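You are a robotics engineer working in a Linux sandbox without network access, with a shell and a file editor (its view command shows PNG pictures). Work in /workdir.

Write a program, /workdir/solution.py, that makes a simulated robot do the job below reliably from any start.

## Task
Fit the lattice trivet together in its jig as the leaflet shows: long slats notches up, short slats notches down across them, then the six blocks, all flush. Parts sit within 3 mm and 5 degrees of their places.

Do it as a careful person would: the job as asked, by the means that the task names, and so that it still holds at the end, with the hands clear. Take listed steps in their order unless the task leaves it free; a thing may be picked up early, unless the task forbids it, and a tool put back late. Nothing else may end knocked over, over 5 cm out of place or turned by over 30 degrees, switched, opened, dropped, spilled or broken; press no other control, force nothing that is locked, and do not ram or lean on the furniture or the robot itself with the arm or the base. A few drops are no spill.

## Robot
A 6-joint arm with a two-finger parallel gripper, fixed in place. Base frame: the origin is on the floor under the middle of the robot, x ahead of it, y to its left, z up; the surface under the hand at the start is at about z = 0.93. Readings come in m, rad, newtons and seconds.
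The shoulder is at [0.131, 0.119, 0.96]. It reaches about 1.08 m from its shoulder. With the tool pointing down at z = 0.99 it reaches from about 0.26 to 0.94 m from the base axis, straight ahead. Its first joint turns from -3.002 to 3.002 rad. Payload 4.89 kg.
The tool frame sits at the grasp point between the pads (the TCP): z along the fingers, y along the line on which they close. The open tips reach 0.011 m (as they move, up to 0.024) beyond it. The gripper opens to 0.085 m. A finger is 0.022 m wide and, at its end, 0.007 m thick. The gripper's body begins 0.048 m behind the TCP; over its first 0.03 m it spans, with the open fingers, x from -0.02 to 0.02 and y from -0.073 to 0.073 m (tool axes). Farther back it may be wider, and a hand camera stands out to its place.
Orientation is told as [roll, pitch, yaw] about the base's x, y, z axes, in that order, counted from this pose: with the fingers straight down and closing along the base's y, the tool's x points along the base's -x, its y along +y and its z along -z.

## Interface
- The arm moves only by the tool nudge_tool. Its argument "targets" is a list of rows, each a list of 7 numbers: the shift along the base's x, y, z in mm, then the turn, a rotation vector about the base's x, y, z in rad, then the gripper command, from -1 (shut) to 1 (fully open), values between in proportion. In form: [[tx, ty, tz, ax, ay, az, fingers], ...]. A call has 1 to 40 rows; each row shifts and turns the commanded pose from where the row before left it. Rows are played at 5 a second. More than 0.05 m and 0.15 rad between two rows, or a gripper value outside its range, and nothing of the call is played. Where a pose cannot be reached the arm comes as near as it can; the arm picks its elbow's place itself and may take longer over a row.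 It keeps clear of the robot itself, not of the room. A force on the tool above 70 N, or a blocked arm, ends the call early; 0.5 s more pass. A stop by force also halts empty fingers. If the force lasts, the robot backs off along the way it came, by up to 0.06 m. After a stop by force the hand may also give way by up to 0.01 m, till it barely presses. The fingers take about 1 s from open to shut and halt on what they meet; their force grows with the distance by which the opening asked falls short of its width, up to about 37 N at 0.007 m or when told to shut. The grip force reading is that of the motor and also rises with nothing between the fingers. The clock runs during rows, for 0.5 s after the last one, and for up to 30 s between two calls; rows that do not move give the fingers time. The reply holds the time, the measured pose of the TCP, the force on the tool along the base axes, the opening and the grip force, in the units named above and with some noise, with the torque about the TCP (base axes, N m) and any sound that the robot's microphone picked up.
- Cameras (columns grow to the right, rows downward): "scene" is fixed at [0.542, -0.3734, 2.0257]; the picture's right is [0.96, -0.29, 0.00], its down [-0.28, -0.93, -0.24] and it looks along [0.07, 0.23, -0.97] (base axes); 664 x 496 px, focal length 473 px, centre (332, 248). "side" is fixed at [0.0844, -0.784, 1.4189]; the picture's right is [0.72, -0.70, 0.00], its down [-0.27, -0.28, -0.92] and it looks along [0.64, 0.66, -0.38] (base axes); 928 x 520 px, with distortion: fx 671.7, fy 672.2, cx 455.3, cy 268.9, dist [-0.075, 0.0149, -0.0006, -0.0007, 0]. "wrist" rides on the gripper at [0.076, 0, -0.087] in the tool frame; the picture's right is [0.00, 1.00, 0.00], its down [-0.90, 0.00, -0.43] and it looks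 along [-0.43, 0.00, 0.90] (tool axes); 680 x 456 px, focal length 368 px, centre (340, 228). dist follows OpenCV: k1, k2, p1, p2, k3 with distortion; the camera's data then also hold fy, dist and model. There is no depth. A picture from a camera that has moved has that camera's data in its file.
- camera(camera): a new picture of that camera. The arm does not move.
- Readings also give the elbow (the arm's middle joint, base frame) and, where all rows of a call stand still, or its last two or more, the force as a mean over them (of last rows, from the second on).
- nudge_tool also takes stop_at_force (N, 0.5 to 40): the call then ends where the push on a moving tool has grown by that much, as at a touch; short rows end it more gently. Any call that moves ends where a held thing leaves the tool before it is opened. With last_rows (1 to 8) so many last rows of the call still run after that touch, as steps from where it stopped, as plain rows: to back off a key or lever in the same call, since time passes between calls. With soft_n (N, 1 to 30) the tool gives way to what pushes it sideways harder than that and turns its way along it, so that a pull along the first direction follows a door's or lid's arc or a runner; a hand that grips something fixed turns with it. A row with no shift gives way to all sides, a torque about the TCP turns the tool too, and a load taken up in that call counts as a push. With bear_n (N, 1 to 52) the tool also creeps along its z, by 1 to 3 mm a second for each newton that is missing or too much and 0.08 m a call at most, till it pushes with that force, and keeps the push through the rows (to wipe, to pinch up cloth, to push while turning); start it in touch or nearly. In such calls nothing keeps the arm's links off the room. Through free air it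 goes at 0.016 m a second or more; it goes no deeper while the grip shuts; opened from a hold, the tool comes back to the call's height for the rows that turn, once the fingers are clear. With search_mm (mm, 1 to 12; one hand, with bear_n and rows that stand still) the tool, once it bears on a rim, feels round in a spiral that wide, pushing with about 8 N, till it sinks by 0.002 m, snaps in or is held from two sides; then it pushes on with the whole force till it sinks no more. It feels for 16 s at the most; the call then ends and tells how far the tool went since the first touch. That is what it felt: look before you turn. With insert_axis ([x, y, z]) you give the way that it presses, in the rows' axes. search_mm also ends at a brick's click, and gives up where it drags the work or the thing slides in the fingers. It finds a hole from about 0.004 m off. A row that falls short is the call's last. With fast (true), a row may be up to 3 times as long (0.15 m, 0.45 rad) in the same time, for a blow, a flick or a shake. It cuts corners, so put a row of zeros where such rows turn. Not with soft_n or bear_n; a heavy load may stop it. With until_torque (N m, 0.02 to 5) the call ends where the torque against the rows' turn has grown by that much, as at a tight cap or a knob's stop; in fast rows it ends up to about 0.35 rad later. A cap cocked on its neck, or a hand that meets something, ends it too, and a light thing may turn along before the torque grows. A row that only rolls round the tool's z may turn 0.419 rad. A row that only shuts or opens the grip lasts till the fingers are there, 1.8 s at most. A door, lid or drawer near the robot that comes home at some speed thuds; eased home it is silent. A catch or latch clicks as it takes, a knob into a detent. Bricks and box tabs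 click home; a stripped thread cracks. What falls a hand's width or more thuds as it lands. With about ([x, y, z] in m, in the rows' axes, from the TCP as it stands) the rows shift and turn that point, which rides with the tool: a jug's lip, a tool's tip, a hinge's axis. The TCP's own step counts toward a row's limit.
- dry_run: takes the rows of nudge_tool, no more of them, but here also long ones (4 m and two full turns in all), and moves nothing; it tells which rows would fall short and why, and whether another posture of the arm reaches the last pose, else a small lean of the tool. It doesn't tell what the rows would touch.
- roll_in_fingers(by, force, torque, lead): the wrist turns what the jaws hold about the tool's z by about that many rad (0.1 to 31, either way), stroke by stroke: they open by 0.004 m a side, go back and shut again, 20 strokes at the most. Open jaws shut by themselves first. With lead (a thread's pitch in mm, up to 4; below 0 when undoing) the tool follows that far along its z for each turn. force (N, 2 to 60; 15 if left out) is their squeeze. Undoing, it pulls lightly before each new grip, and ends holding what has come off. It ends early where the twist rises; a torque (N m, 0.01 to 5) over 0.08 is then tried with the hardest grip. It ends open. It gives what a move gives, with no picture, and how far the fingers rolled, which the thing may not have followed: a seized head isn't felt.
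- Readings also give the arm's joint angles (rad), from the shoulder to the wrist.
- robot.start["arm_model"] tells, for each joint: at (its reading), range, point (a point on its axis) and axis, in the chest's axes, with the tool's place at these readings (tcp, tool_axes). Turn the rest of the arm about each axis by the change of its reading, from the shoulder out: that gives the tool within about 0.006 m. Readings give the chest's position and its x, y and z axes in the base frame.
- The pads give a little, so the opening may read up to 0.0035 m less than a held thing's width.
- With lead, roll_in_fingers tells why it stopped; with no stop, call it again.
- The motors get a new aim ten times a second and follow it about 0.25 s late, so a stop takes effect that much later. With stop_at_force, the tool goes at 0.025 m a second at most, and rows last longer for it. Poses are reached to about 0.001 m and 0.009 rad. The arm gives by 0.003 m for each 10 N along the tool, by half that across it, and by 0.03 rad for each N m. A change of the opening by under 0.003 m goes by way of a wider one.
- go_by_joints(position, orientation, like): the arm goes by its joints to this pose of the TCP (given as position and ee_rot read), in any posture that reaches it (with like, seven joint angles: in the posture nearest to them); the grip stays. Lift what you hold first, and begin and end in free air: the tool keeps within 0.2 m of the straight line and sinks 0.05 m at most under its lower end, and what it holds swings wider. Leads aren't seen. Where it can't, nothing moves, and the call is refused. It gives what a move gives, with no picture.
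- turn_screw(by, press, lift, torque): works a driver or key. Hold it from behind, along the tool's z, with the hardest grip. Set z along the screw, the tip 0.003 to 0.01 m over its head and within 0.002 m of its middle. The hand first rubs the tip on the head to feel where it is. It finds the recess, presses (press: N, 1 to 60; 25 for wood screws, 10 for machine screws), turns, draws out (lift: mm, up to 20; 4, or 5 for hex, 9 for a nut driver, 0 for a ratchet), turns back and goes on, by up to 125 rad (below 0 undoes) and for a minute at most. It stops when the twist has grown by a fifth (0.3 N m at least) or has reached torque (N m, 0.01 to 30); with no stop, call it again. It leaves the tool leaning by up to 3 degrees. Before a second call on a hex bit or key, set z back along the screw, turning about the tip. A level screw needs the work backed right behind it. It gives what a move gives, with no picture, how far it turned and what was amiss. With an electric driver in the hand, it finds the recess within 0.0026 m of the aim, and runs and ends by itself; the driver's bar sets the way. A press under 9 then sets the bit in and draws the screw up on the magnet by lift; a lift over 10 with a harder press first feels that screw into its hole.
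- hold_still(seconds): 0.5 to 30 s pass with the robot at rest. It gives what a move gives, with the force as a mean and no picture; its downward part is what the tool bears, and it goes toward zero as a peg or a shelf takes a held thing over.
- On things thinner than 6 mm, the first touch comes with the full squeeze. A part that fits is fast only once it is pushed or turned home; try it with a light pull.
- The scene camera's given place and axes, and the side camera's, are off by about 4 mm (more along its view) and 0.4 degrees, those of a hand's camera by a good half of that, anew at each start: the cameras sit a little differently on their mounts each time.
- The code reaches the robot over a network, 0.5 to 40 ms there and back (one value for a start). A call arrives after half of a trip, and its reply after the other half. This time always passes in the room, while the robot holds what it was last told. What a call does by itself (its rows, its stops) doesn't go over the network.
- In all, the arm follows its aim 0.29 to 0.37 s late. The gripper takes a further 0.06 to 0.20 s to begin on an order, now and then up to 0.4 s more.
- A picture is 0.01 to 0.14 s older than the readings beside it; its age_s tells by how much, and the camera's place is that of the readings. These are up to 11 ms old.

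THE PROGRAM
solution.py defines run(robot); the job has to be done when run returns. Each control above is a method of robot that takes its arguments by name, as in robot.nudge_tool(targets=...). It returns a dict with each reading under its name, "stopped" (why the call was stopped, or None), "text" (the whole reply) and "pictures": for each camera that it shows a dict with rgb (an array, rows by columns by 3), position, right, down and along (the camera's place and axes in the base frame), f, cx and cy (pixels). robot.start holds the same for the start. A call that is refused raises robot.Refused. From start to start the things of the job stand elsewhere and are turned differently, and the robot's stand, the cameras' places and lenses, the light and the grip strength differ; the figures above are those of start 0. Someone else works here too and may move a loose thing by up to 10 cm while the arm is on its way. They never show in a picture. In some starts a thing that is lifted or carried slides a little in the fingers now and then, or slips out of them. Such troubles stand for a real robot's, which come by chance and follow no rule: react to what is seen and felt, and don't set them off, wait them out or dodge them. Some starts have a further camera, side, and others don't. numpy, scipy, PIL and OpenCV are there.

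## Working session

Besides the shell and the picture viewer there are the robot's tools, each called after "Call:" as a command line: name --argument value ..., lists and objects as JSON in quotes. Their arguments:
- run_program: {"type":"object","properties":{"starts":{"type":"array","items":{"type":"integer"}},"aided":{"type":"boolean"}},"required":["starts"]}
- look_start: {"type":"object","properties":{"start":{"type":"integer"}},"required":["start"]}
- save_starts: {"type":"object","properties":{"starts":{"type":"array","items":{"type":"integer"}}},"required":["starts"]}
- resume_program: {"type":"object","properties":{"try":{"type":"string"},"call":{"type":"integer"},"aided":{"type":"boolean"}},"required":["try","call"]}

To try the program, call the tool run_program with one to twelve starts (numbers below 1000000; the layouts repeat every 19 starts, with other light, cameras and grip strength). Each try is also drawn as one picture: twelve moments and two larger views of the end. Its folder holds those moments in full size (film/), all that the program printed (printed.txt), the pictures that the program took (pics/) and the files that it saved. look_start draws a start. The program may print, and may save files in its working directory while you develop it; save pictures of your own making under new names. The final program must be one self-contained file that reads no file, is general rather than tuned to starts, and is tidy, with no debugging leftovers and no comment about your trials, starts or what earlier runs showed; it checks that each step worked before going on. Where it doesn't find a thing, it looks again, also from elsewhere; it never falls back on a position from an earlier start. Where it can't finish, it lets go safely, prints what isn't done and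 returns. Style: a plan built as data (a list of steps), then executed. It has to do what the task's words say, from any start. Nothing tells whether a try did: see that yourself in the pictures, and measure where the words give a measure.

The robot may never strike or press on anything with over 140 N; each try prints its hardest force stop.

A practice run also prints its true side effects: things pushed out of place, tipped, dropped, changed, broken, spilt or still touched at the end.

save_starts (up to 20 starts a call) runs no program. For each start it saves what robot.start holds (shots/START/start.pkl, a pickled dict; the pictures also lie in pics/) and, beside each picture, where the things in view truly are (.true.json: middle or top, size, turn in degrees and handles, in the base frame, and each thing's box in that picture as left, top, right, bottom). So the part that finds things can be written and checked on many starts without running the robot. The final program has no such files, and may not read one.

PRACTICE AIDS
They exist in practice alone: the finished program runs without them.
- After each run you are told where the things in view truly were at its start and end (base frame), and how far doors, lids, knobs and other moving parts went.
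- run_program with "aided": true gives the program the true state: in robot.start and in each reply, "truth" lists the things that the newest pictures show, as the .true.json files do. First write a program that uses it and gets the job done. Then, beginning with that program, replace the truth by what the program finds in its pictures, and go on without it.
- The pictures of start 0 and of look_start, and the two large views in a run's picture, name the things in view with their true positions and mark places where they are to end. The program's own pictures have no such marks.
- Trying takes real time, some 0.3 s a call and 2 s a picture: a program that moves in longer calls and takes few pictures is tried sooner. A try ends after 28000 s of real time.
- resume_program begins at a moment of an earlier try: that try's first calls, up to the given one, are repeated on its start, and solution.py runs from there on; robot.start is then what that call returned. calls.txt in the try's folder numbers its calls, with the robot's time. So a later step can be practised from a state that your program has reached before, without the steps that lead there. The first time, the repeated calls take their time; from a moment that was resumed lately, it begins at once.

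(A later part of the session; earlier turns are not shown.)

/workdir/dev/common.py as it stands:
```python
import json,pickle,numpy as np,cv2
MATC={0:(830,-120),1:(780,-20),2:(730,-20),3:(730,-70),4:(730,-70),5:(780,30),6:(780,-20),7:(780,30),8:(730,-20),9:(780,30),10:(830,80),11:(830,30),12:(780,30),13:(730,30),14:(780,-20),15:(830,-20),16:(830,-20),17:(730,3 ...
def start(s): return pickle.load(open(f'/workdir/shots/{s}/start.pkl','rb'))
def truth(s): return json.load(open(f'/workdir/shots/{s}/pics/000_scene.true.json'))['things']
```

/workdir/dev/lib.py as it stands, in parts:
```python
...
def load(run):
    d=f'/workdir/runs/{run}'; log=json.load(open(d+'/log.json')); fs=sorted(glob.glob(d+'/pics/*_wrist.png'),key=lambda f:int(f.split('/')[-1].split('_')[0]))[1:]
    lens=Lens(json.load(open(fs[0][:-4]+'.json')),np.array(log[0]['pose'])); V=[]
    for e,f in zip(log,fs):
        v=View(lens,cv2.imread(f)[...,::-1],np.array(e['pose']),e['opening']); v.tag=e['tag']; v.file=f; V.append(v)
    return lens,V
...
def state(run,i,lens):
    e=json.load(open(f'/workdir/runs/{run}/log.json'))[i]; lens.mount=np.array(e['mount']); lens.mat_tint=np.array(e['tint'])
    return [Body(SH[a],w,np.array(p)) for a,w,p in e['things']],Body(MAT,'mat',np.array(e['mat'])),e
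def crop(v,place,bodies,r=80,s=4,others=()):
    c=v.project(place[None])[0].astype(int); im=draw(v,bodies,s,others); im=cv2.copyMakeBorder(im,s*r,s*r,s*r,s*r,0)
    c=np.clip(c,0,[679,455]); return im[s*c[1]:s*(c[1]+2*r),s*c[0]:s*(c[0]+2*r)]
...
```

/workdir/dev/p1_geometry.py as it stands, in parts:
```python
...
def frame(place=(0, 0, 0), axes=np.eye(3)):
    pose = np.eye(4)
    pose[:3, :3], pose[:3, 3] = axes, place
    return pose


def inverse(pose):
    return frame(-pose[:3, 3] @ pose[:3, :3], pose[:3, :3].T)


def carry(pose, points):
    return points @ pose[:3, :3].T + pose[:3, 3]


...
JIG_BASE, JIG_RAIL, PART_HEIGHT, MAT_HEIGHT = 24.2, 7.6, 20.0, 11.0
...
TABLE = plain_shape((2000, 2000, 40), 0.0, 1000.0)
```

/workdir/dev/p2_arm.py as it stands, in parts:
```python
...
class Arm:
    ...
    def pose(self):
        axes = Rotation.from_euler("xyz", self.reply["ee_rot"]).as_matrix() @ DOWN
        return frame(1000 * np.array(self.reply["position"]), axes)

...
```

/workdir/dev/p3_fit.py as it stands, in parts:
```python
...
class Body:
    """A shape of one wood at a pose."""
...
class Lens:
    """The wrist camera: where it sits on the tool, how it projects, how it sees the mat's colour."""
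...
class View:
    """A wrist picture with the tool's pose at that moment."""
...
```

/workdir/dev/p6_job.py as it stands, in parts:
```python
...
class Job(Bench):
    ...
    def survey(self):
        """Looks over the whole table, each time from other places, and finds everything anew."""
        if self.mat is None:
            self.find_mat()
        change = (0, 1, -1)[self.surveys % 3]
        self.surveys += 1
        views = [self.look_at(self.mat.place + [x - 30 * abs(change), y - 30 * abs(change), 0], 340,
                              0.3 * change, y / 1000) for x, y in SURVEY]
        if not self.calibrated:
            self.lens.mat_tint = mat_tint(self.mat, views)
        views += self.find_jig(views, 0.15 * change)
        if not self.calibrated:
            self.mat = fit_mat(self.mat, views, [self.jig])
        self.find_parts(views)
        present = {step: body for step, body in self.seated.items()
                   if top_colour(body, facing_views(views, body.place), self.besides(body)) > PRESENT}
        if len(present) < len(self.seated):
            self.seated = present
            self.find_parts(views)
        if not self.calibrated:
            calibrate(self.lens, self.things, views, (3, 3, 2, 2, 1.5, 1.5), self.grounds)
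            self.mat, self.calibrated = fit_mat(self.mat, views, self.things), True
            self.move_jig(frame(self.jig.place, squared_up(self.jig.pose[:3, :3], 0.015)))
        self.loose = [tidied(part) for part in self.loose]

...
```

```bash
cd /workdir && cat dev/x_log.py dev/x_drop.py dev/lib.py dev/ed.py dev/sheet.py && ls runs | tail -20
```

```text
# ---- dev logging
import json, time, io, contextlib, traceback
np.set_printoptions(precision=2,suppress=True,linewidth=200)
K=np.array([1,1,1,57.3,57.3,57.3]); LOG=[]; TEXT=[]; _print=print
def say(*a):
    TEXT.append(' '.join(str(x) for x in a)); open('dev.txt','w').write('\n'.join(TEXT)+'\n')
def print(*a): say('!!',*a); _print(str(' '.join(map(str,a)))[:130])
def wrap(cls,name,before=None,after=None):
    f=getattr(cls,name)
    def g(self,*a,**k):
        st=before(self,*a,**k) if before else None
        r=f(self,*a,**k)
        if after: after(self,r,st,*a,**k)
        return r
    setattr(cls,name,g)
def sh(t):
    y,l=yaw_and_lean(t); return f'{t[:3,3].round().astype(int)} yaw {np.degrees(y):.0f} lean {np.degrees(l).round().astype(int)}'
def nm(b): return f'{int(b.shape.size[0])}{b.wood[0]} {b.place.round(1)} up {b.pose[2,:3]}'
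def pack(b): return [int(b.shape.size[0]),b.wood,b.pose.tolist()]
def _look(self,*a):
    LOG.append(dict(tag=traceback.extract_stack()[-3].name+'<'+traceback.extract_stack()[-4].name,pose=self.arm.pose.tolist(),opening=self.arm.opening,mount=self.lens.mount.tolist(),tint=list(map(float,self.lens.mat_tint)),
        held=pack(self.take.part.at(self.held)) if self.take else None,things=[pack(b) for b in self.things],mat=self.mat.pose.tolist()))
    if len(LOG)%5==0: json.dump(LOG,open('log.json','w'))
wrap(Job,'look',_look)
wrap(Job,'survey',None,lambda s,r,st:say('survey',len(LOG),'jig',nm(s.jig),round(np.degrees(heading(s.jig.pose[:3,0])),2),'loose',len(s.loose),'seated',len(s.seated),'mount',step_between(s.lens.given,s.lens.mount)*K,'on jig',[nm(p) for p in s.loose if s.on_jig(p.place)]))
wrap(Job,'advance',lambda s,step:say('==',label(step),'t',round(s.arm.reply['clock']),'pic',len(LOG)))
wrap(Job,'inspect',None,lambda s,r,st,t:say(' seen',nm(r),'moved',(r.place-t.part.place).round(1)))
wrap(Job,'pick_up',lambda s,t:say(' take',sh(t.tool),'w',t.grip.width,t.opening,'grip',t.grip.pose[:3,3].round()))
wrap(Job,'measure_held',lambda s,v:s.held,lambda s,r,st,v:say('  held',len(LOG)-1,round(r,2),(step_between(st,s.held)*K)[[0,1,2,4]],round(s.arm.opening,1)))
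wrap(Job,'set_down',None,lambda s,r,st,*a:say(' set down',nm(s.loose[-1]),sh(s.arm.aim)))
wrap(Job,'press',None,lambda s,r,st,step,f:say('  felt',round(r,1)))
wrap(Job,'move_jig',lambda s,p:say(' JIG MOVE',step_between(s.jig.pose,p)*K))
CUR={}
def _low(s,step,aside): CUR.update(job=s,goal=s.goal_of(step))
def _lowd(s,r,st,step,aside): CUR.clear(); r or say('  RETRY')
wrap(Job,'lower',_low,_lowd)
def _err(arm):
    j=CUR['job']; e=step_between(CUR['goal'],arm.pose@j.held) if j.take else np.zeros(6); R=CUR['goal'][:3,:3]; return np.r_[e[:3]@R,e[3:]@R*57.3]
def _feel(arm,r,st,shift,force,*a):
    if CUR: say('  feel',force,'STOP' if r else 'ok',st[[0,1,2,5]],'->',_err(arm),*((arm.reply['contact_force'],arm.reply['ft_torque']) if r else ()))
    elif r and force!=8.0: say('  touch',force,sh(arm.pose),arm.reply['contact_force'],arm.reply['stopped'][:60])
wrap(Arm,'feel',lambda arm,*a:_err(arm) if CUR else None,_feel)
_ag=agreement; LAST=[]
def agreement(*a,**k):
    m=_ag(*a,**k); LAST.append(m); del LAST[:-8]; return m
_tc=top_colour
def top_colour(b,*a):
    r=_tc(b,*a)
    if r<0.9: say('  colour',nm(b),round(r,2))
    return r
wrap(Job,'jig_in_place',None,lambda s,r,st,v,*a:(not r or LAST[-1]<0.56) and say('  jig',len(v),r,round(LAST[-1],2)))
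_run=run
def run(robot):
    t0=time.time()
    try: _run(robot)
    except Exception:
        say(traceback.format_exc()); raise
    finally: json.dump(LOG,open('log.json','w')); say('real',round(time.time()-t0),'pics',len(LOG))

# ---- dev only: let parts fall on their way, to practise the recovery
DROP=dict(n=0,rng=None,done=set())
_seat=Job.seat
def _dseat(self,step):
    if DROP['rng'] is None: DROP['rng']=np.random.default_rng(int(abs(self.lens.focal*1000))%100000)
    rng=DROP['rng']
    if step not in DROP['done'] and rng.random()<0.4:
        DROP['done'].add(step)
        goal=shifted(self.goal_of(step)@inverse(self.held),70*Z); a=self.arm.aim
        way=a[:3,3]-goal[:3,3]; way[2]=0; f=min(1,rng.uniform(0,150)/np.linalg.norm(way))
        ya,yb=yaw_and_lean(a)[0],yaw_and_lean(goal)[0]
        self.travel(self.arm.leant(tool_pose(goal[:3,3]+f*way-rng.uniform(0,20)*Z,yb+f*(ya-yb))))
        say(' DROP over',carry(inverse(self.jig.pose),(self.arm.pose@self.held)[:3,3]).round())
        self.arm.set_opening(self.take.grip.width+8); self.arm.set_opening(0)
        raise Trouble('dropped on purpose')
    return _seat(self,step)
Job.seat=_dseat
import glob,json,sys,time
exec(''.join(open(f).read() for f in sorted(glob.glob('/workdir/dev/p*.py'))))
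sys.path.insert(0,'/workdir/dev')
from common import MATC,truth
np.set_printoptions(precision=2,suppress=True,linewidth=170)
def load(run):
    d=f'/workdir/runs/{run}'; log=json.load(open(d+'/log.json')); fs=sorted(glob.glob(d+'/pics/*_wrist.png'),key=lambda f:int(f.split('/')[-1].split('_')[0]))[1:]
    lens=Lens(json.load(open(fs[0][:-4]+'.json')),np.array(log[0]['pose'])); V=[]
    for e,f in zip(log,fs):
        v=View(lens,cv2.imread(f)[...,::-1],np.array(e['pose']),e['opening']); v.tag=e['tag']; v.file=f; V.append(v)
    return lens,V
def body_of(t):
    n=t['name']; shape=JIG if 'jig' in n else LONG if 'long' in n else SHORT if 'short' in n else BLOCK
    wood=[w for w in ('jig','walnut','maple','padauk') if w in n][0]
    p=np.array(t['centre'])*1000.
    if shape is JIG: p[2]+=JIG_BASE-16
    return Body(shape,wood,frame(p,turn(np.radians(t['yaw'])*Z)))
def draw(v,bodies,scale=2,others=(),mask=True):
    im=cv2.resize(v.image[...,::-1],None,fx=scale,fy=scale,interpolation=cv2.INTER_CUBIC).clip(0,255).astype(np.uint8)
    if mask:
        cs,_=cv2.findContours(cv2.resize(v.free,None,fx=scale,fy=scale,interpolation=0),cv2.RETR_LIST,1); cv2.drawContours(im,cs,-1,(255,255,0),1)
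    for b in bodies:
        e=visible_edges(b,v,[o for o in list(bodies)+list(others) if o is not b])
        for u,o in zip(e.pixels,e.outline): cv2.circle(im,tuple(np.round((u*scale+(scale-1)/2)*16).astype(int)),int(7*scale),(0,255,0) if o else (255,80,0),-1,cv2.LINE_AA,4)
    return im
SH={236:JIG,200:LONG,160:SHORT,27:BLOCK}
def state(run,i,lens):
    e=json.load(open(f'/workdir/runs/{run}/log.json'))[i]; lens.mount=np.array(e['mount']); lens.mat_tint=np.array(e['tint'])
    return [Body(SH[a],w,np.array(p)) for a,w,p in e['things']],Body(MAT,'mat',np.array(e['mat'])),e
def crop(v,place,bodies,r=80,s=4,others=()):
    c=v.project(place[None])[0].astype(int); im=draw(v,bodies,s,others); im=cv2.copyMakeBorder(im,s*r,s*r,s*r,s*r,0)
    c=np.clip(c,0,[679,455]); return im[s*c[1]:s*(c[1]+2*r),s*c[0]:s*(c[0]+2*r)]
def nm(b): return f'{int(b.shape.size[0])}{b.wood[0]} {b.place.round(1)} up {b.pose[2,:3]} hd {np.degrees(heading(b.pose[:3,0])):.1f}'
p1,p2,p3,p4,p5,p6=[f'/workdir/dev/{x}.py' for x in ('p1_geometry','p2_arm','p3_fit','p4_find','p5_plan','p6_job')]
xl='/workdir/dev/x_log.py'
def sub(f,a,b,n=1):
    s=open(f).read(); assert s.count(a)>=1,(f,a); open(f,'w').write(s.replace(a,b) if n==0 else s.replace(a,b,n))
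def between(f,a,b,new):
    s=open(f).read(); i=s.index(a); j=s.index(b,i); open(f,'w').write(s[:i]+new+s[j:])
import sys,glob,cv2,numpy as np
def sheet(files,out,cols=4,scale=0.6):
    ims=[cv2.resize(cv2.imread(f),None,fx=scale,fy=scale,interpolation=cv2.INTER_AREA) for f in files]
    for im,f in zip(ims,files): cv2.putText(im,f.split('/')[-1][:3],(3,14),0,0.5,(255,255,255),1)
    while len(ims)%cols: ims.append(ims[0]*0)
    cv2.imwrite(out,np.vstack([np.hstack(ims[i:i+cols]) for i in range(0,len(ims),cols)]))
if __name__=='__main__':
    fs=sorted(glob.glob(f'/workdir/runs/{sys.argv[1]}/pics/*_wrist.png'),key=lambda f:int(f.split('/')[-1].split('_')[0]))[1:]
    a,b=int(sys.argv[2]),int(sys.argv[3])
    sheet(fs[a:b],'/workdir/view/a.png',int(sys.argv[4]) if len(sys.argv)>4 else 4,float(sys.argv[5]) if len(sys.argv)>5 else 0.6)
010_start2
011_start1
011_start10
011_start11
011_start13
011_start3
011_start5
012_start15
012_start16
012_start22
012_start24
012_start6
012_start7
012_start9
013_start0
013_start12
013_start17
013_start3
013_start4
013_start8
```

```bash
cd /workdir && for r in runs/013_*; do echo "=== $r"; ls $r | tr '\n' ' '; ls $r/pics | wc -l; head -c 1500 $r/printed.txt; done
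```

```text
=== runs/013_start0
calls.txt dev.txt film film.png log.json pics printed.txt solution.py 380
walnut long slat at (0, -60): dropped on purpose
walnut long slat at (0, 60): the part was not found
walnut long slat at (0, 60): the part was not found
walnut long slat at (0, 60): the part was not found
walnut long slat at (0, 60): the part was not found
walnut long slat at (0, 60): the part was not found
walnut long slat at (0, 60): the part was not found
walnut long slat at (0, 60): the part was not found
walnut long slat at (0, 60): the part was not found
Not done: walnut long slat at (0, 60); maple long slat at (0, -20); maple long slat at (0, 20); walnut short slat at (-80, 0); wal
=== runs/013_start12
calls.txt dev.txt film film.png log.json pics printed.txt solution.py 442
walnut long slat at (0, -60): dropped on purpose
walnut long slat at (0, -60): the part did not go into its seat
walnut long slat at (0, -60): the part did not go into its seat
walnut long slat at (0, -60): the part did not go into its seat
walnut long slat at (0, -60): the part did not go into its seat
walnut long slat at (0, -60): the part did not go into its seat
walnut long slat at (0, -60): the part was not found
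walnut long slat at (0, -60): the part did not go into its seat
Not done: walnut long slat at (0, -60); walnut long slat at (0, 60); maple long slat at (0, -20); maple long slat at (0, 20); waln
=== runs/013_start17
calls.txt dev.txt film film.png log.json pics printed.txt solution.py 656
walnut long slat at (0, -60): dropped on purpose
walnut long slat at (0, 60): dropped on purpose
walnut long slat at (0, 60): the arm was stopped on its way: stopped in row 8: the held thing left the tool; the commanded pose is
maple long slat at (0, -20): dropped on purpose
maple long slat at (0, -20): the arm was stopped on its way: stopped in row 1: the held thing left the tool; the commanded pose is
walnut short slat at (-80, 0): dropped on purpose
walnut short slat at (80, 0): dropped on purpose
walnut short slat at (80, 0): the part was not found
walnut short slat at (80, 0): the part was not found
walnut short slat at (80, 0): the part was not found
walnut short slat at (80, 0): the part was not found
walnut short slat at (80, 0): the part was not found
walnut short slat at (80, 0): the part was not found
walnut short slat at (80, 0): the part was not found
Not done: walnut short slat at (80, 0); maple short slat at (-40, 0); maple short slat at (40, 0); maple short slat at (0, 0); pad
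=== runs/013_start3
calls.txt dev.txt film film.png log.json pics printed.txt solution.py 346
walnut long slat at (0, -60): dropped on purpose
walnut long slat at (0, 60): dropped on purpose
walnut long slat at (0, 60): the part is no longer where it was seen
walnut long slat at (0, 60): the part is no longer where it was seen
walnut long slat at (0, 60): the part is no longer where it was seen
walnut long slat at (0, 60): the part is no longer where it was seen
walnut long slat at (0, 60): the part was not found
walnut long slat at (0, 60): the part was not found
Not done: walnut long slat at (0, 60); maple long slat at (0, -20); maple long slat at (0, 20); walnut short slat at (-80, 0); wal
=== runs/013_start4
calls.txt dev.txt film film.png log.json pics printed.txt solution.py 822
walnut long slat at (0, -60): dropped on purpose
walnut long slat at (0, -60): the part did not go into its seat
walnut long slat at (0, -60): the part did not go into its seat
walnut long slat at (0, -60): the part did not go into its seat
walnut long slat at (0, 60): dropped on purpose
maple long slat at (0, -20): dropped on purpose
walnut short slat at (-80, 0): dropped on purpose
walnut short slat at (-80, 0): the part did not go into its seat
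walnut short slat at (-80, 0): the part did not go into its seat
walnut short slat at (-80, 0): the part did not go into its seat
walnut short slat at (-80, 0): the part did not go into its seat
walnut short slat at (-80, 0): the part met something on its way down
walnut short slat at (-80, 0): the part did not go into its seat
walnut short slat at (-80, 0): the part did not go into its seat
walnut short slat at (-80, 0): the part did not go into its seat
Not done: walnut short slat at (-80, 0); walnut short slat at (80, 0); maple short slat at (-40, 0); maple short slat at (40, 0); 
=== runs/013_start8
calls.txt dev.txt film film.png log.json pics printed.txt solution.py 506
walnut long slat at (0, -60): dropped on purpose
walnut long slat at (0, 60): dropped on purpose
walnut long slat at (0, 60): the arm was stopped on its way: stopped in row 22: the held thing left the tool; the commanded pose i
maple long slat at (0, -20): dropped on purpose
maple long slat at (0, -20): the part is not flush in its seat
maple long slat at (0, -20): the part is not flush in its seat
maple long slat at (0, -20): the part is no longer where it was seen
maple long slat at (0, -20): the part was not found
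maple long slat at (0, -20): the part is no longer where it was seen
maple long slat at (0, -20): the part was not found
maple long slat at (0, -20): the part was not found
Not done: maple long slat at (0, -20); maple long slat at (0, 20); walnut short slat at (-80, 0); walnut short slat at (80, 0); ma
```

```bash
cd /workdir && for s in 0 12 3; do echo "=== $s"; cut -c1-230 runs/013_start$s/dev.txt | head -48; done
```

```text
=== 0
 JIG MOVE [0. 0. 0. 0. 0. 0.]
 JIG MOVE [ 0.    0.    0.    0.02 -0.1   0.  ]
survey 18 jig 236j [ 869.9 -123.   965. ] up [-0. -0.  1.] 10.12 loose 15 seated 0 mount [-1.09 -1.36  0.95  0.16  0.03  0.05] on jig []
== walnut long slat at (0, -60) t 55 pic 18
 seen 200w [839.9  45.2 951.2] up [ 0. -0.  1.] moved [0.1 0.2 0.3]
 take [820  45 973] yaw 0 lean [0 0] w 12.0 30.0 grip [-20.   0.  21.]
 DROP over [-1.  4. 77.]
!! walnut long slat at (0, -60): dropped on purpose
survey 38 jig 236j [ 869.9 -123.   965. ] up [-0. -0.  1.] 10.12 loose 14 seated 0 mount [-1.09 -1.36  0.95  0.16  0.03  0.05] on jig []
== walnut long slat at (0, -60) t 159 pic 38
 seen 200w [924.5 159.9 950.5] up [ 0. -0.  1.] moved [-0.4 -0.  -0.5]
 take [905 156 972] yaw 10 lean [0 0] w 12.0 30.0 grip [-20.   0.  21.]
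  held 40 0.8 [-0.57 -0.02 -0.58 -0.72] 12.1
  feel 4.0 ok [-0.05 -0.06  9.78  0.24] -> [ 0.23 -0.31  0.4   0.31 -0.32  0.18]
  felt 0.7
== walnut long slat at (0, 60) t 252 pic 43
!! walnut long slat at (0, 60): the part was not found
survey 61 jig 236j [ 869.9 -123.   965. ] up [-0. -0.  1.] 10.12 loose 13 seated 1 mount [-1.09 -1.36  0.95  0.16  0.03  0.05] on jig []
== walnut long slat at (0, 60) t 308 pic 61
!! walnut long slat at (0, 60): the part was not found
survey 79 jig 236j [ 869.9 -123.   965. ] up [-0. -0.  1.] 10.12 loose 13 seated 1 mount [-1.09 -1.36  0.95  0.16  0.03  0.05] on jig []
== walnut long slat at (0, 60) t 383 pic 79
!! walnut long slat at (0, 60): the part was not found
survey 97 jig 236j [ 869.9 -123.   965. ] up [-0. -0.  1.] 10.12 loose 13 seated 1 mount [-1.09 -1.36  0.95  0.16  0.03  0.05] on jig []
== walnut long slat at (0, 60) t 456 pic 97
!! walnut long slat at (0, 60): the part was not found
survey 115 jig 236j [ 869.9 -123.   965. ] up [-0. -0.  1.] 10.12 loose 13 seated 1 mount [-1.09 -1.36  0.95  0.16  0.03  0.05] on jig []
== walnut long slat at (0, 60) t 527 pic 115
!! walnut long slat at (0, 60): the part was not found
survey 133 jig 236j [ 869.9 -123.   965. ] up [-0. -0.  1.] 10.12 loose 13 seated 1 mount [-1.09 -1.36  0.95  0.16  0.03  0.05] on jig []
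== walnut long slat at (0, 60) t 600 pic 133
!! walnut long slat at (0, 60): the part was not found
survey 151 jig 236j [ 869.9 -123.   965. ] up [-0. -0.  1.] 10.12 loose 13 seated 1 mount [-1.09 -1.36  0.95  0.16  0.03  0.05] on jig []
== walnut long slat at (0, 60) t 674 pic 151
!! walnut long slat at (0, 60): the part was not found
survey 169 jig 236j [ 869.9 -123.   965. ] up [-0. -0.  1.] 10.12 loose 13 seated 1 mount [-1.09 -1.36  0.95  0.16  0.03  0.05] on jig []
== walnut long slat at (0, 60) t 747 pic 169
!! walnut long slat at (0, 60): the part was not found
survey 187 jig 236j [ 869.9 -123.   965. ] up [-0. -0.  1.] 10.12 loose 13 seated 1 mount [-1.09 -1.36  0.95  0.16  0.03  0.05] on jig []
!! Not done: walnut long slat at (0, 60); maple long slat at (0, -20); maple long slat at (0, 20); walnut short slat at (-80, 0); walnut short slat at (80, 0); maple short slat at (-40, 0); maple short slat at (40, 0); maple short
real 915 pics 187
=== 12
 JIG MOVE [0. 0. 0. 0. 0. 0.]
 JIG MOVE [ 0.    0.    0.   -0.03 -0.09  0.  ]
survey 18 jig 236j [780.1  29.6 964.7] up [0. 0. 1.] 89.99 loose 15 seated 0 mount [-2.65  2.44 -1.35  0.08 -0.   -0.08] on jig []
== walnut long slat at (0, -60) t 58 pic 18
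 seen 200w [790.4 194.8 950.5] up [0. 0. 1.] moved [ 0.1 -0.  -0.1]
 take [770 195 972] yaw -0 lean [0 0] w 12.0 20.0 grip [-20.   0.  21.]
 DROP over [ 67. -42.  79.]
!! walnut long slat at (0, -60): dropped on purpose
survey 38 jig 236j [780.1  29.6 964.7] up [0. 0. 1.] 89.99 loose 14 seated 0 mount [-2.65  2.44 -1.35  0.08 -0.   -0.08] on jig []
== walnut long slat at (0, -60) t 163 pic 38
 seen 200w [841.5 300.4 949.9] up [ 0. -0.  1.] moved [ 0.3 -0.1 -0.9]
 take [829 285 971] yaw 50 lean [0 0] w 12.0 30.0 grip [-20.   0.  21.]
  held 40 0.76 [ 0.15 -0.09 -0.82  0.16] 11.9
  feel 4.0 STOP [-0.46  0.51 10.93 -0.04] -> [-0.8   0.48  9.39 -0.39  0.62 -0.1 ] [0.8, -1.1, 2.9] [-0.07, 0.07, 0.0]
  feel 8.0 STOP [-0.8   0.48  9.39 -0.1 ] -> [-1.02  0.28  9.27 -0.39  0.67 -0.09] [0.3, -1.1, 1.2] [0.02, 0.0, 0.01]
  RETRY
  held 41 0.84 [-0.49  0.13 -4.91  1.28] 11.8
  feel 4.0 STOP [-0.18 -0.33 15.02  0.01] -> [-0.05  0.22 15.56 -0.29 -0.45  0.01] [-2.5, 1.8, 3.5] [0.06, 0.06, 0.01]
  feel 8.0 STOP [-0.05  0.22 15.56  0.01] -> [ 0.56  0.58 15.71 -0.17 -0.85  0.07] [0.4, -0.2, 0.1] [0.03, 0.02, -0.01]
  RETRY
  held 42 0.81 [-0.09 -0.04  0.2   0.65] 11.8
  feel 4.0 STOP [ 0.13  0.29 15.28 -0.2 ] -> [-0.29  1.26 15.75 -0.02 -0.03 -0.21] [-1.4, -0.3, 4.7] [0.07, 0.07, 0.05]
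  feel 8.0 STOP [-0.29  1.26 15.75 -0.21] -> [-0.09  1.49 15.55  0.1  -0.03 -0.2 ] [0.3, -0.7, 1.6] [-0.01, 0.01, 0.02]
  RETRY
  held 43 0.82 [ 0.03 -0.02 -0.05  0.15] 11.8
  feel 4.0 STOP [ 0.73  0.45 15.27 -0.19] -> [ 0.81  0.19 15.88  0.09 -0.34 -0.14] [0.7, -2.4, 3.9] [0.01, -0.02, 0.01]
  feel 8.0 STOP [ 0.81  0.19 15.88 -0.14] -> [ 0.24 -0.8  15.92 -0.14 -0.45 -0.21] [-0.9, -0.3, 1.7] [0.03, 0.03, 0.01]
  RETRY
  held 44 0.8 [ 0.23 -0.02 -0.24  0.2 ] 11.8
  feel 4.0 STOP [-1.02 -0.77 15.58 -0.1 ] -> [-1.12  0.19 15.98  0.19  0.2  -0.21] [-1.6, 0.0, 4.0] [0.07, 0.07, 0.03]
  feel 8.0 STOP [-1.12  0.19 15.98 -0.21] -> [-0.62  0.62 15.98  0.3   0.2  -0.21] [-0.2, -0.5, 0.6] [0.03, 0.09, -0.03]
  RETRY
  held 45 0.81 [-0.14 -0.01  0.28  0.46] 11.8
  feel 4.0 STOP [-0.03  0.97 15.2  -0.06] -> [-0.04  1.01 15.93 -0.28 -0.2  -0.08] [-0.1, -0.4, 3.6] [0.01, 0.04, 0.0]
  feel 8.0 STOP [-0.04  1.01 15.93 -0.08] -> [ 0.03  0.94 15.98 -0.17 -0.08 -0.07] [0.0, 0.3, 1.4] [-0.04, -0.03, -0.01]
  RETRY
  held 46 0.78 [ 0.38  0.   -0.45  0.3 ] 11.8
!! walnut long slat at (0, -60): the part did not go into its seat
  held 47 0.87 [-0.41 -0.02  0.25 -0.02] 11.8
  touch 2.5 [483  14 955] yaw -40 lean [-2 -3] [-0.4, 0.5, 0.3] stopped in row 8: the force on the tool changed by as much a
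 set down 200w [499.6  -0.4 939.5] up [ 0. -0.  1.] [481  16 997] yaw -40 lean [-2 -3]
survey 66 jig 236j [780.1  29.6 964.7] up [0. 0. 1.] 89.99 loose 14 seated 0 mount [-2.65  2.44 -1.35  0.08 -0.   -0.08] on jig []
== walnut long slat at (0, -60) t 393 pic 66
  colour 200w [840.1  29.6 974.7] up [0. 0. 1.] 0.17
 seen 200w [499.5  -0.3 939.3] up [-0.  0.  1.] moved [-0.2 -0.5 -0.3]
 take [484  12 961] yaw -40 lean [0 0] w 12.0 30.0 grip [20.  0. 21.]
  held 70 0.8 [-0.26 -0.08 -0.42 -0.35] 12.0
  feel 4.0 STOP [-1.14 -0.23 11.44  0.07] -> [-1.23 -0.12  8.74 -0.12 -0.11  0.07] [-0.9, -0.3, 2.6] [0.0, 0.07, -0.03]
=== 3
 JIG MOVE [0. 0. 0. 0. 0. 0.]
 JIG MOVE [ 0.    0.    0.    0.01 -0.01 -0.  ]
survey 18 jig 236j [574.  -71.3 965.3] up [0. 0. 1.] 171.89 loose 15 seated 0 mount [ 3.81 -0.21 -6.91  0.02 -0.22  0.01] on jig []
== walnut long slat at (0, -60) t 54 pic 18
 seen 200w [740.1  94.8 951.3] up [0. 0. 1.] moved [0.1 0.2 0. ]
 take [720  95 973] yaw 0 lean [0 0] w 12.0 30.0 grip [-20.   0.  21.]
 DROP over [ -50. -107.   79.]
!! walnut long slat at (0, -60): dropped on purpose
survey 38 jig 236j [574.  -71.3 965.3] up [0. 0. 1.] 171.89 loose 15 seated 0 mount [ 3.81 -0.21 -6.91  0.02 -0.22  0.01] on jig []
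== walnut long slat at (0, -60) t 156 pic 38
 seen 200w [729.5 191.8 950.9] up [-0.  0.  1.] moved [ 0.2  0.2 -0.5]
 take [710 187 972] yaw 13 lean [0 0] w 12.0 30.0 grip [-20.   0.  21.]
  held 40 0.74 [ 0.12 -0.15 -0.05 -0.81] 12.2
  feel 4.0 ok [-0.06  0.34 10.04  0.04] -> [ 0.27 -0.52  0.74  0.02 -0.13  0.09]
  felt 0.3
== walnut long slat at (0, 60) t 240 pic 43
 seen 200w [635.4  34.7 950.5] up [0. 0. 1.] moved [-0.1  0.1 -0.8]
 take [723  23 971] yaw -7 lean [0 0] w 12.0 30.0 grip [-88.   0.  20.]
  held 45 0.81 [-0.24 -0.02  1.05 -0.79] 12.0
  touch 2.5 [778  80 972] yaw -0 lean [-1  1] [0.2, -0.1, 1.3] stopped in row 12: the force on the tool changed by as much 
 set down 200w [689.7  79.6 950.8] up [0. 0. 1.] [ 778   81 1014] yaw -0 lean [-1  1]
== walnut long slat at (0, 60) t 284 pic 46
 seen 200w [690.3  81.1 950.6] up [0. 0. 1.] moved [ 0.6  1.5 -0.2]
 take [670  81 972] yaw -0 lean [0 0] w 12.0 30.0 grip [20.  0. 21.]
 DROP over [-31. -16.  72.]
!! walnut long slat at (0, 60): dropped on purpose
survey 66 jig 236j [574.  -71.3 965.3] up [0. 0. 1.] 171.89 loose 13 seated 1 mount [ 3.81 -0.21 -6.91  0.02 -0.22  0.01] on jig []
== walnut long slat at (0, 60) t 365 pic 66
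!! walnut long slat at (0, 60): the part is no longer where it was seen
survey 86 jig 236j [574.  -71.3 965.3] up [0. 0. 1.] 171.89 loose 13 seated 1 mount [ 3.81 -0.21 -6.91  0.02 -0.22  0.01] on jig []
== walnut long slat at (0, 60) t 454 pic 86
 seen 200w [ 779.5 -159.7  950.7] up [ 0. -0. -1.] moved [ 0.7 -0.4 -1.4]
 take [ 779 -160  971] yaw -11 lean [0 0] w 12.0 30.0 grip [  0.   0. -20.]
  held 88 0.64 [ 0.07 -0.1   1.75  1.53] 11.7
  touch 2.5 [810  20 972] yaw -56 lean [-1 -1] [0.2, -0.7, -0.3] stopped in row 10: the force on the tool changed by as much 
 set down 200w [809.7  19.6 950.8] up [ 0. -0. -1.] [ 809   21 1014] yaw -56 lean [-1 -1]
== walnut long slat at (0, 60) t 520 pic 89
!! walnut long slat at (0, 60): the part is no longer where it was seen
survey 109 jig 236j [574.  -71.3 965.3] up [0. 0. 1.] 171.89 loose 13 seated 1 mount [ 3.81 -0.21 -6.91  0.02 -0.22  0.01] on jig []
== walnut long slat at (0, 60) t 582 pic 109
!! walnut long slat at (0, 60): the part is no longer where it was seen
survey 129 jig 236j [574.  -71.3 965.3] up [0. 0. 1.] 171.89 loose 13 seated 1 mount [ 3.81 -0.21 -6.91  0.02 -0.22  0.01] on jig []
== walnut long slat at (0, 60) t 668 pic 129
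 seen 200w [832.4 -13.5 951. ] up [ 0.    0.03 -1.  ] moved [ 0.  -0.6  0.2]
 take [775  71 970] yaw -57 lean [-30 -22] w 12.0 30.0 grip [102.   0. -19.]
  held 131 0.4 [-0.37 -0.37  1.77  0.28] 11.9
 set down 200w [ 809.7   19.6 1040.8] up [1. 0. 0.] [ 810  -34 1169] yaw -90 lean [52  0]
== walnut long slat at (0, 60) t 731 pic 132
```

```bash
cd /workdir && cat > dev/t_v.py <<'E'
import sys; sys.path.insert(0,'dev')
from lib import *
ims=[]
for run,i in (('013_start0',38),('013_start12',38),('013_start3',66),('013_start4',38),('013_start8',None),('013_start17',None)):
    lens,V=load(run)
    log=json.load(open(f'runs/{run}/log.json'))
    idx=[k for k,e in enumerate(log) if 'find_jig' in e['tag'] or 'listcomp' in e['tag']]
    if i is None: i=len(V)
    B,mat,e=state(run,min(i,len(V))-1,lens)
    v=V[min(i,len(V))-4]
    im=crop(v,B[0].place,[],r=190,s=2)
    cv2.putText(im,run,(5,20),0,0.7,(255,255,255),2); ims.append(cv2.resize(im,(600,600)))
    del V
cv2.imwrite('view/a.png',np.vstack([np.hstack(ims[:3]),np.hstack(ims[3:])]))
E
python3 dev/t_v.py
```

```text
(no output)
```

View /workdir/view/a.png

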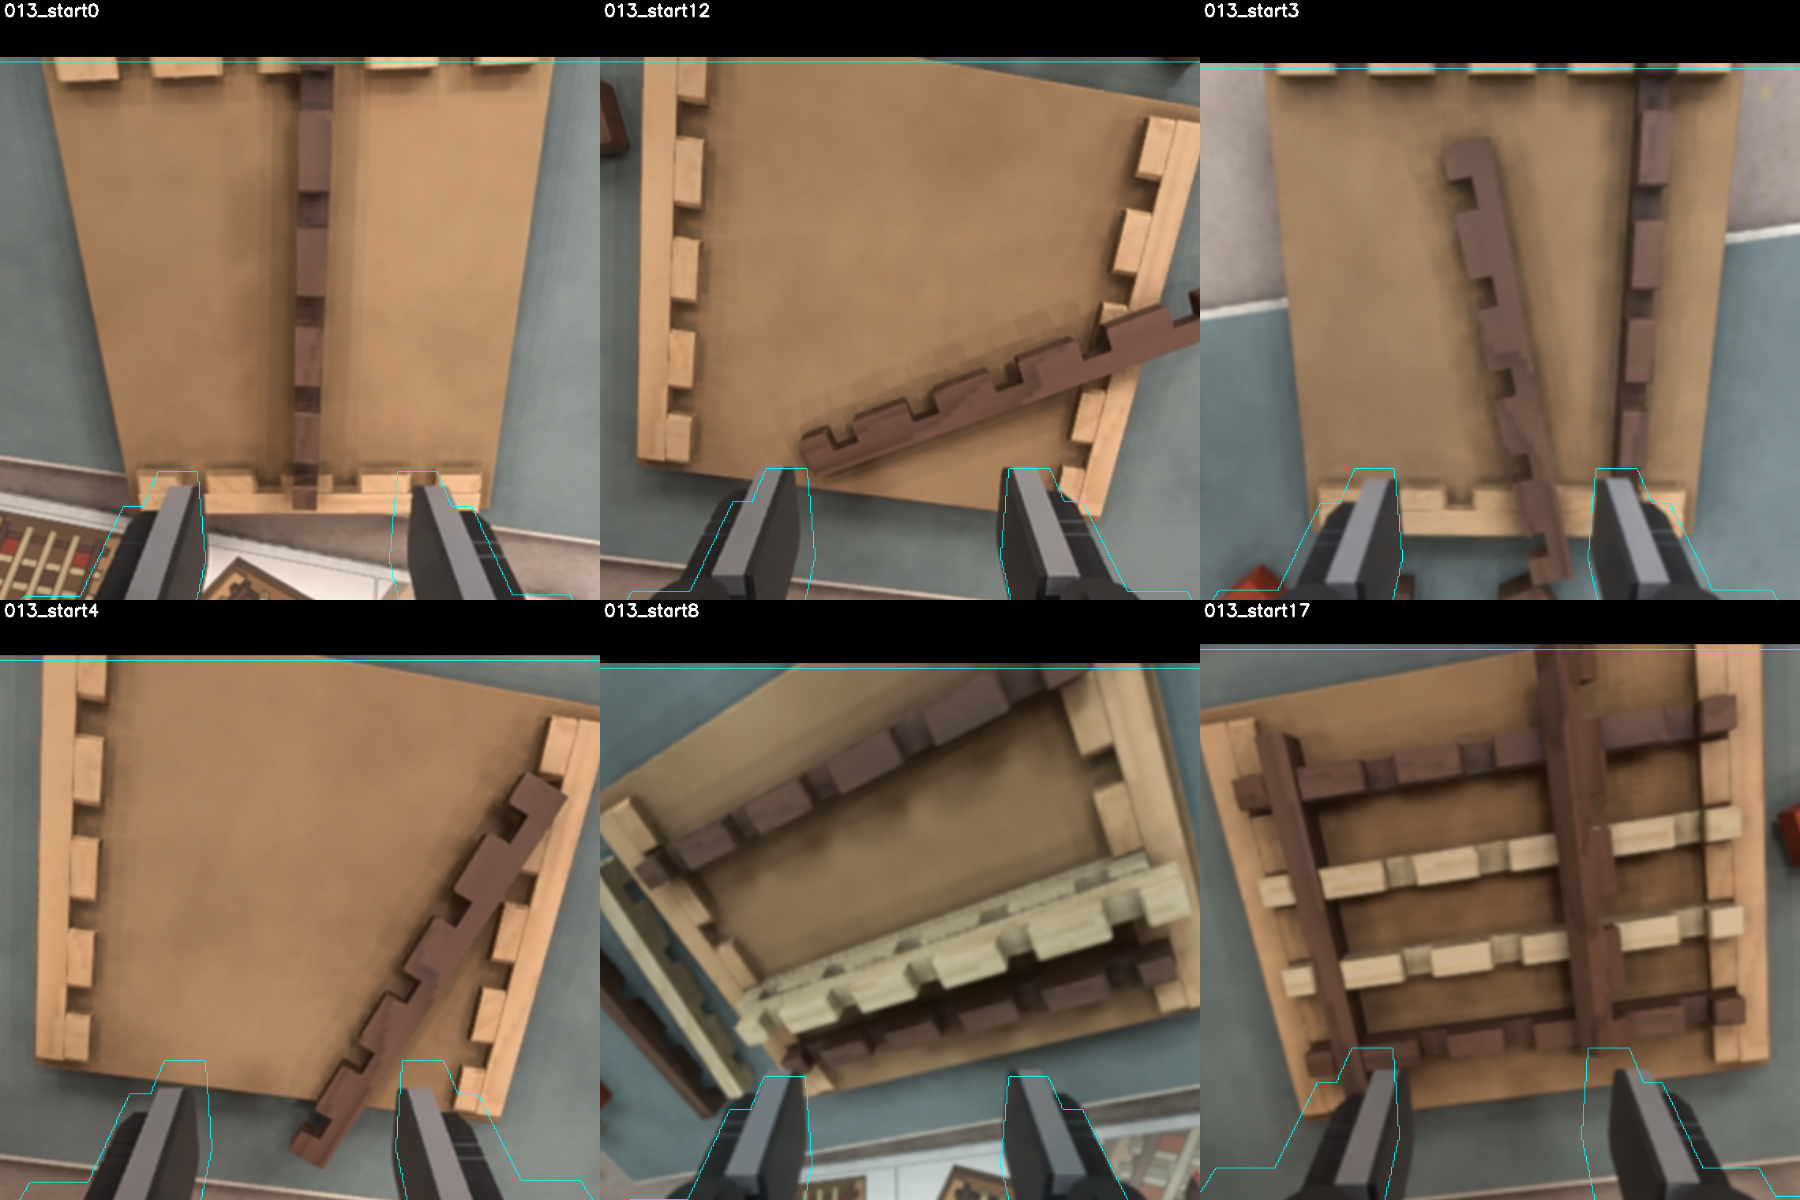

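```bash
cd /workdir && cat >> dev/lib.py <<'E'
def loadpart(run,a,b):
    d=f'/workdir/runs/{run}'; log=json.load(open(d+'/log.json')); fs=sorted(glob.glob(d+'/pics/*_wrist.png'),key=lambda f:int(f.split('/')[-1].split('_')[0]))[1:]
    lens=Lens(json.load(open(fs[0][:-4]+'.json')),np.array(log[0]['pose'])); V=[]
    for e,f in list(zip(log,fs))[a:b]:
        v=View(lens,cv2.imread(f)[...,::-1],np.array(e['pose']),e['opening']); v.tag=e['tag']; v.file=f; V.append(v)
    B,mat,e=state(run,min(b,len(log))-1,lens)
    return lens,V,B,mat
def grounds_of(mat): return [mat,Body(TABLE,'table',mat.pose@frame(-(MAT_HEIGHT+TABLE.size[2])/2*Z))]
def split(B):
    jig=B[0]; seated=[b for b in B[1:] if abs(carry(inverse(jig.pose),b.place)[2]-10)<0.01 and abs(b.pose[:3,2]@jig.pose[:3,2]-1)<1e-6]
    return jig,seated,[b for b in B[1:] if b not in seated]
E
cat > dev/t_v.py <<'E'
import sys; sys.path.insert(0,'dev')
from lib import *
ims=[];W=[]
for run,i in (('013_start0',38),('013_start12',38),('013_start3',66),('013_start4',38),('013_start8',506),('013_start17',656)):
    n=len(json.load(open(f'runs/{run}/log.json'))); i=min(i,n)
    lens,V,B,mat=loadpart(run,i-18,i)
    v=V[-4]
    w=v.woods
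    im=np.dstack([w['maple'],w['jig'],w['walnut']])*255+w['table'][...,None]*128
    ims.append(im.clip(0,255).astype(np.uint8))
cv2.imwrite('view/a.png',np.vstack([np.hstack(ims[:3]),np.hstack(ims[3:])]))
E
python3 dev/t_v.py
```

```text
(no output)
```

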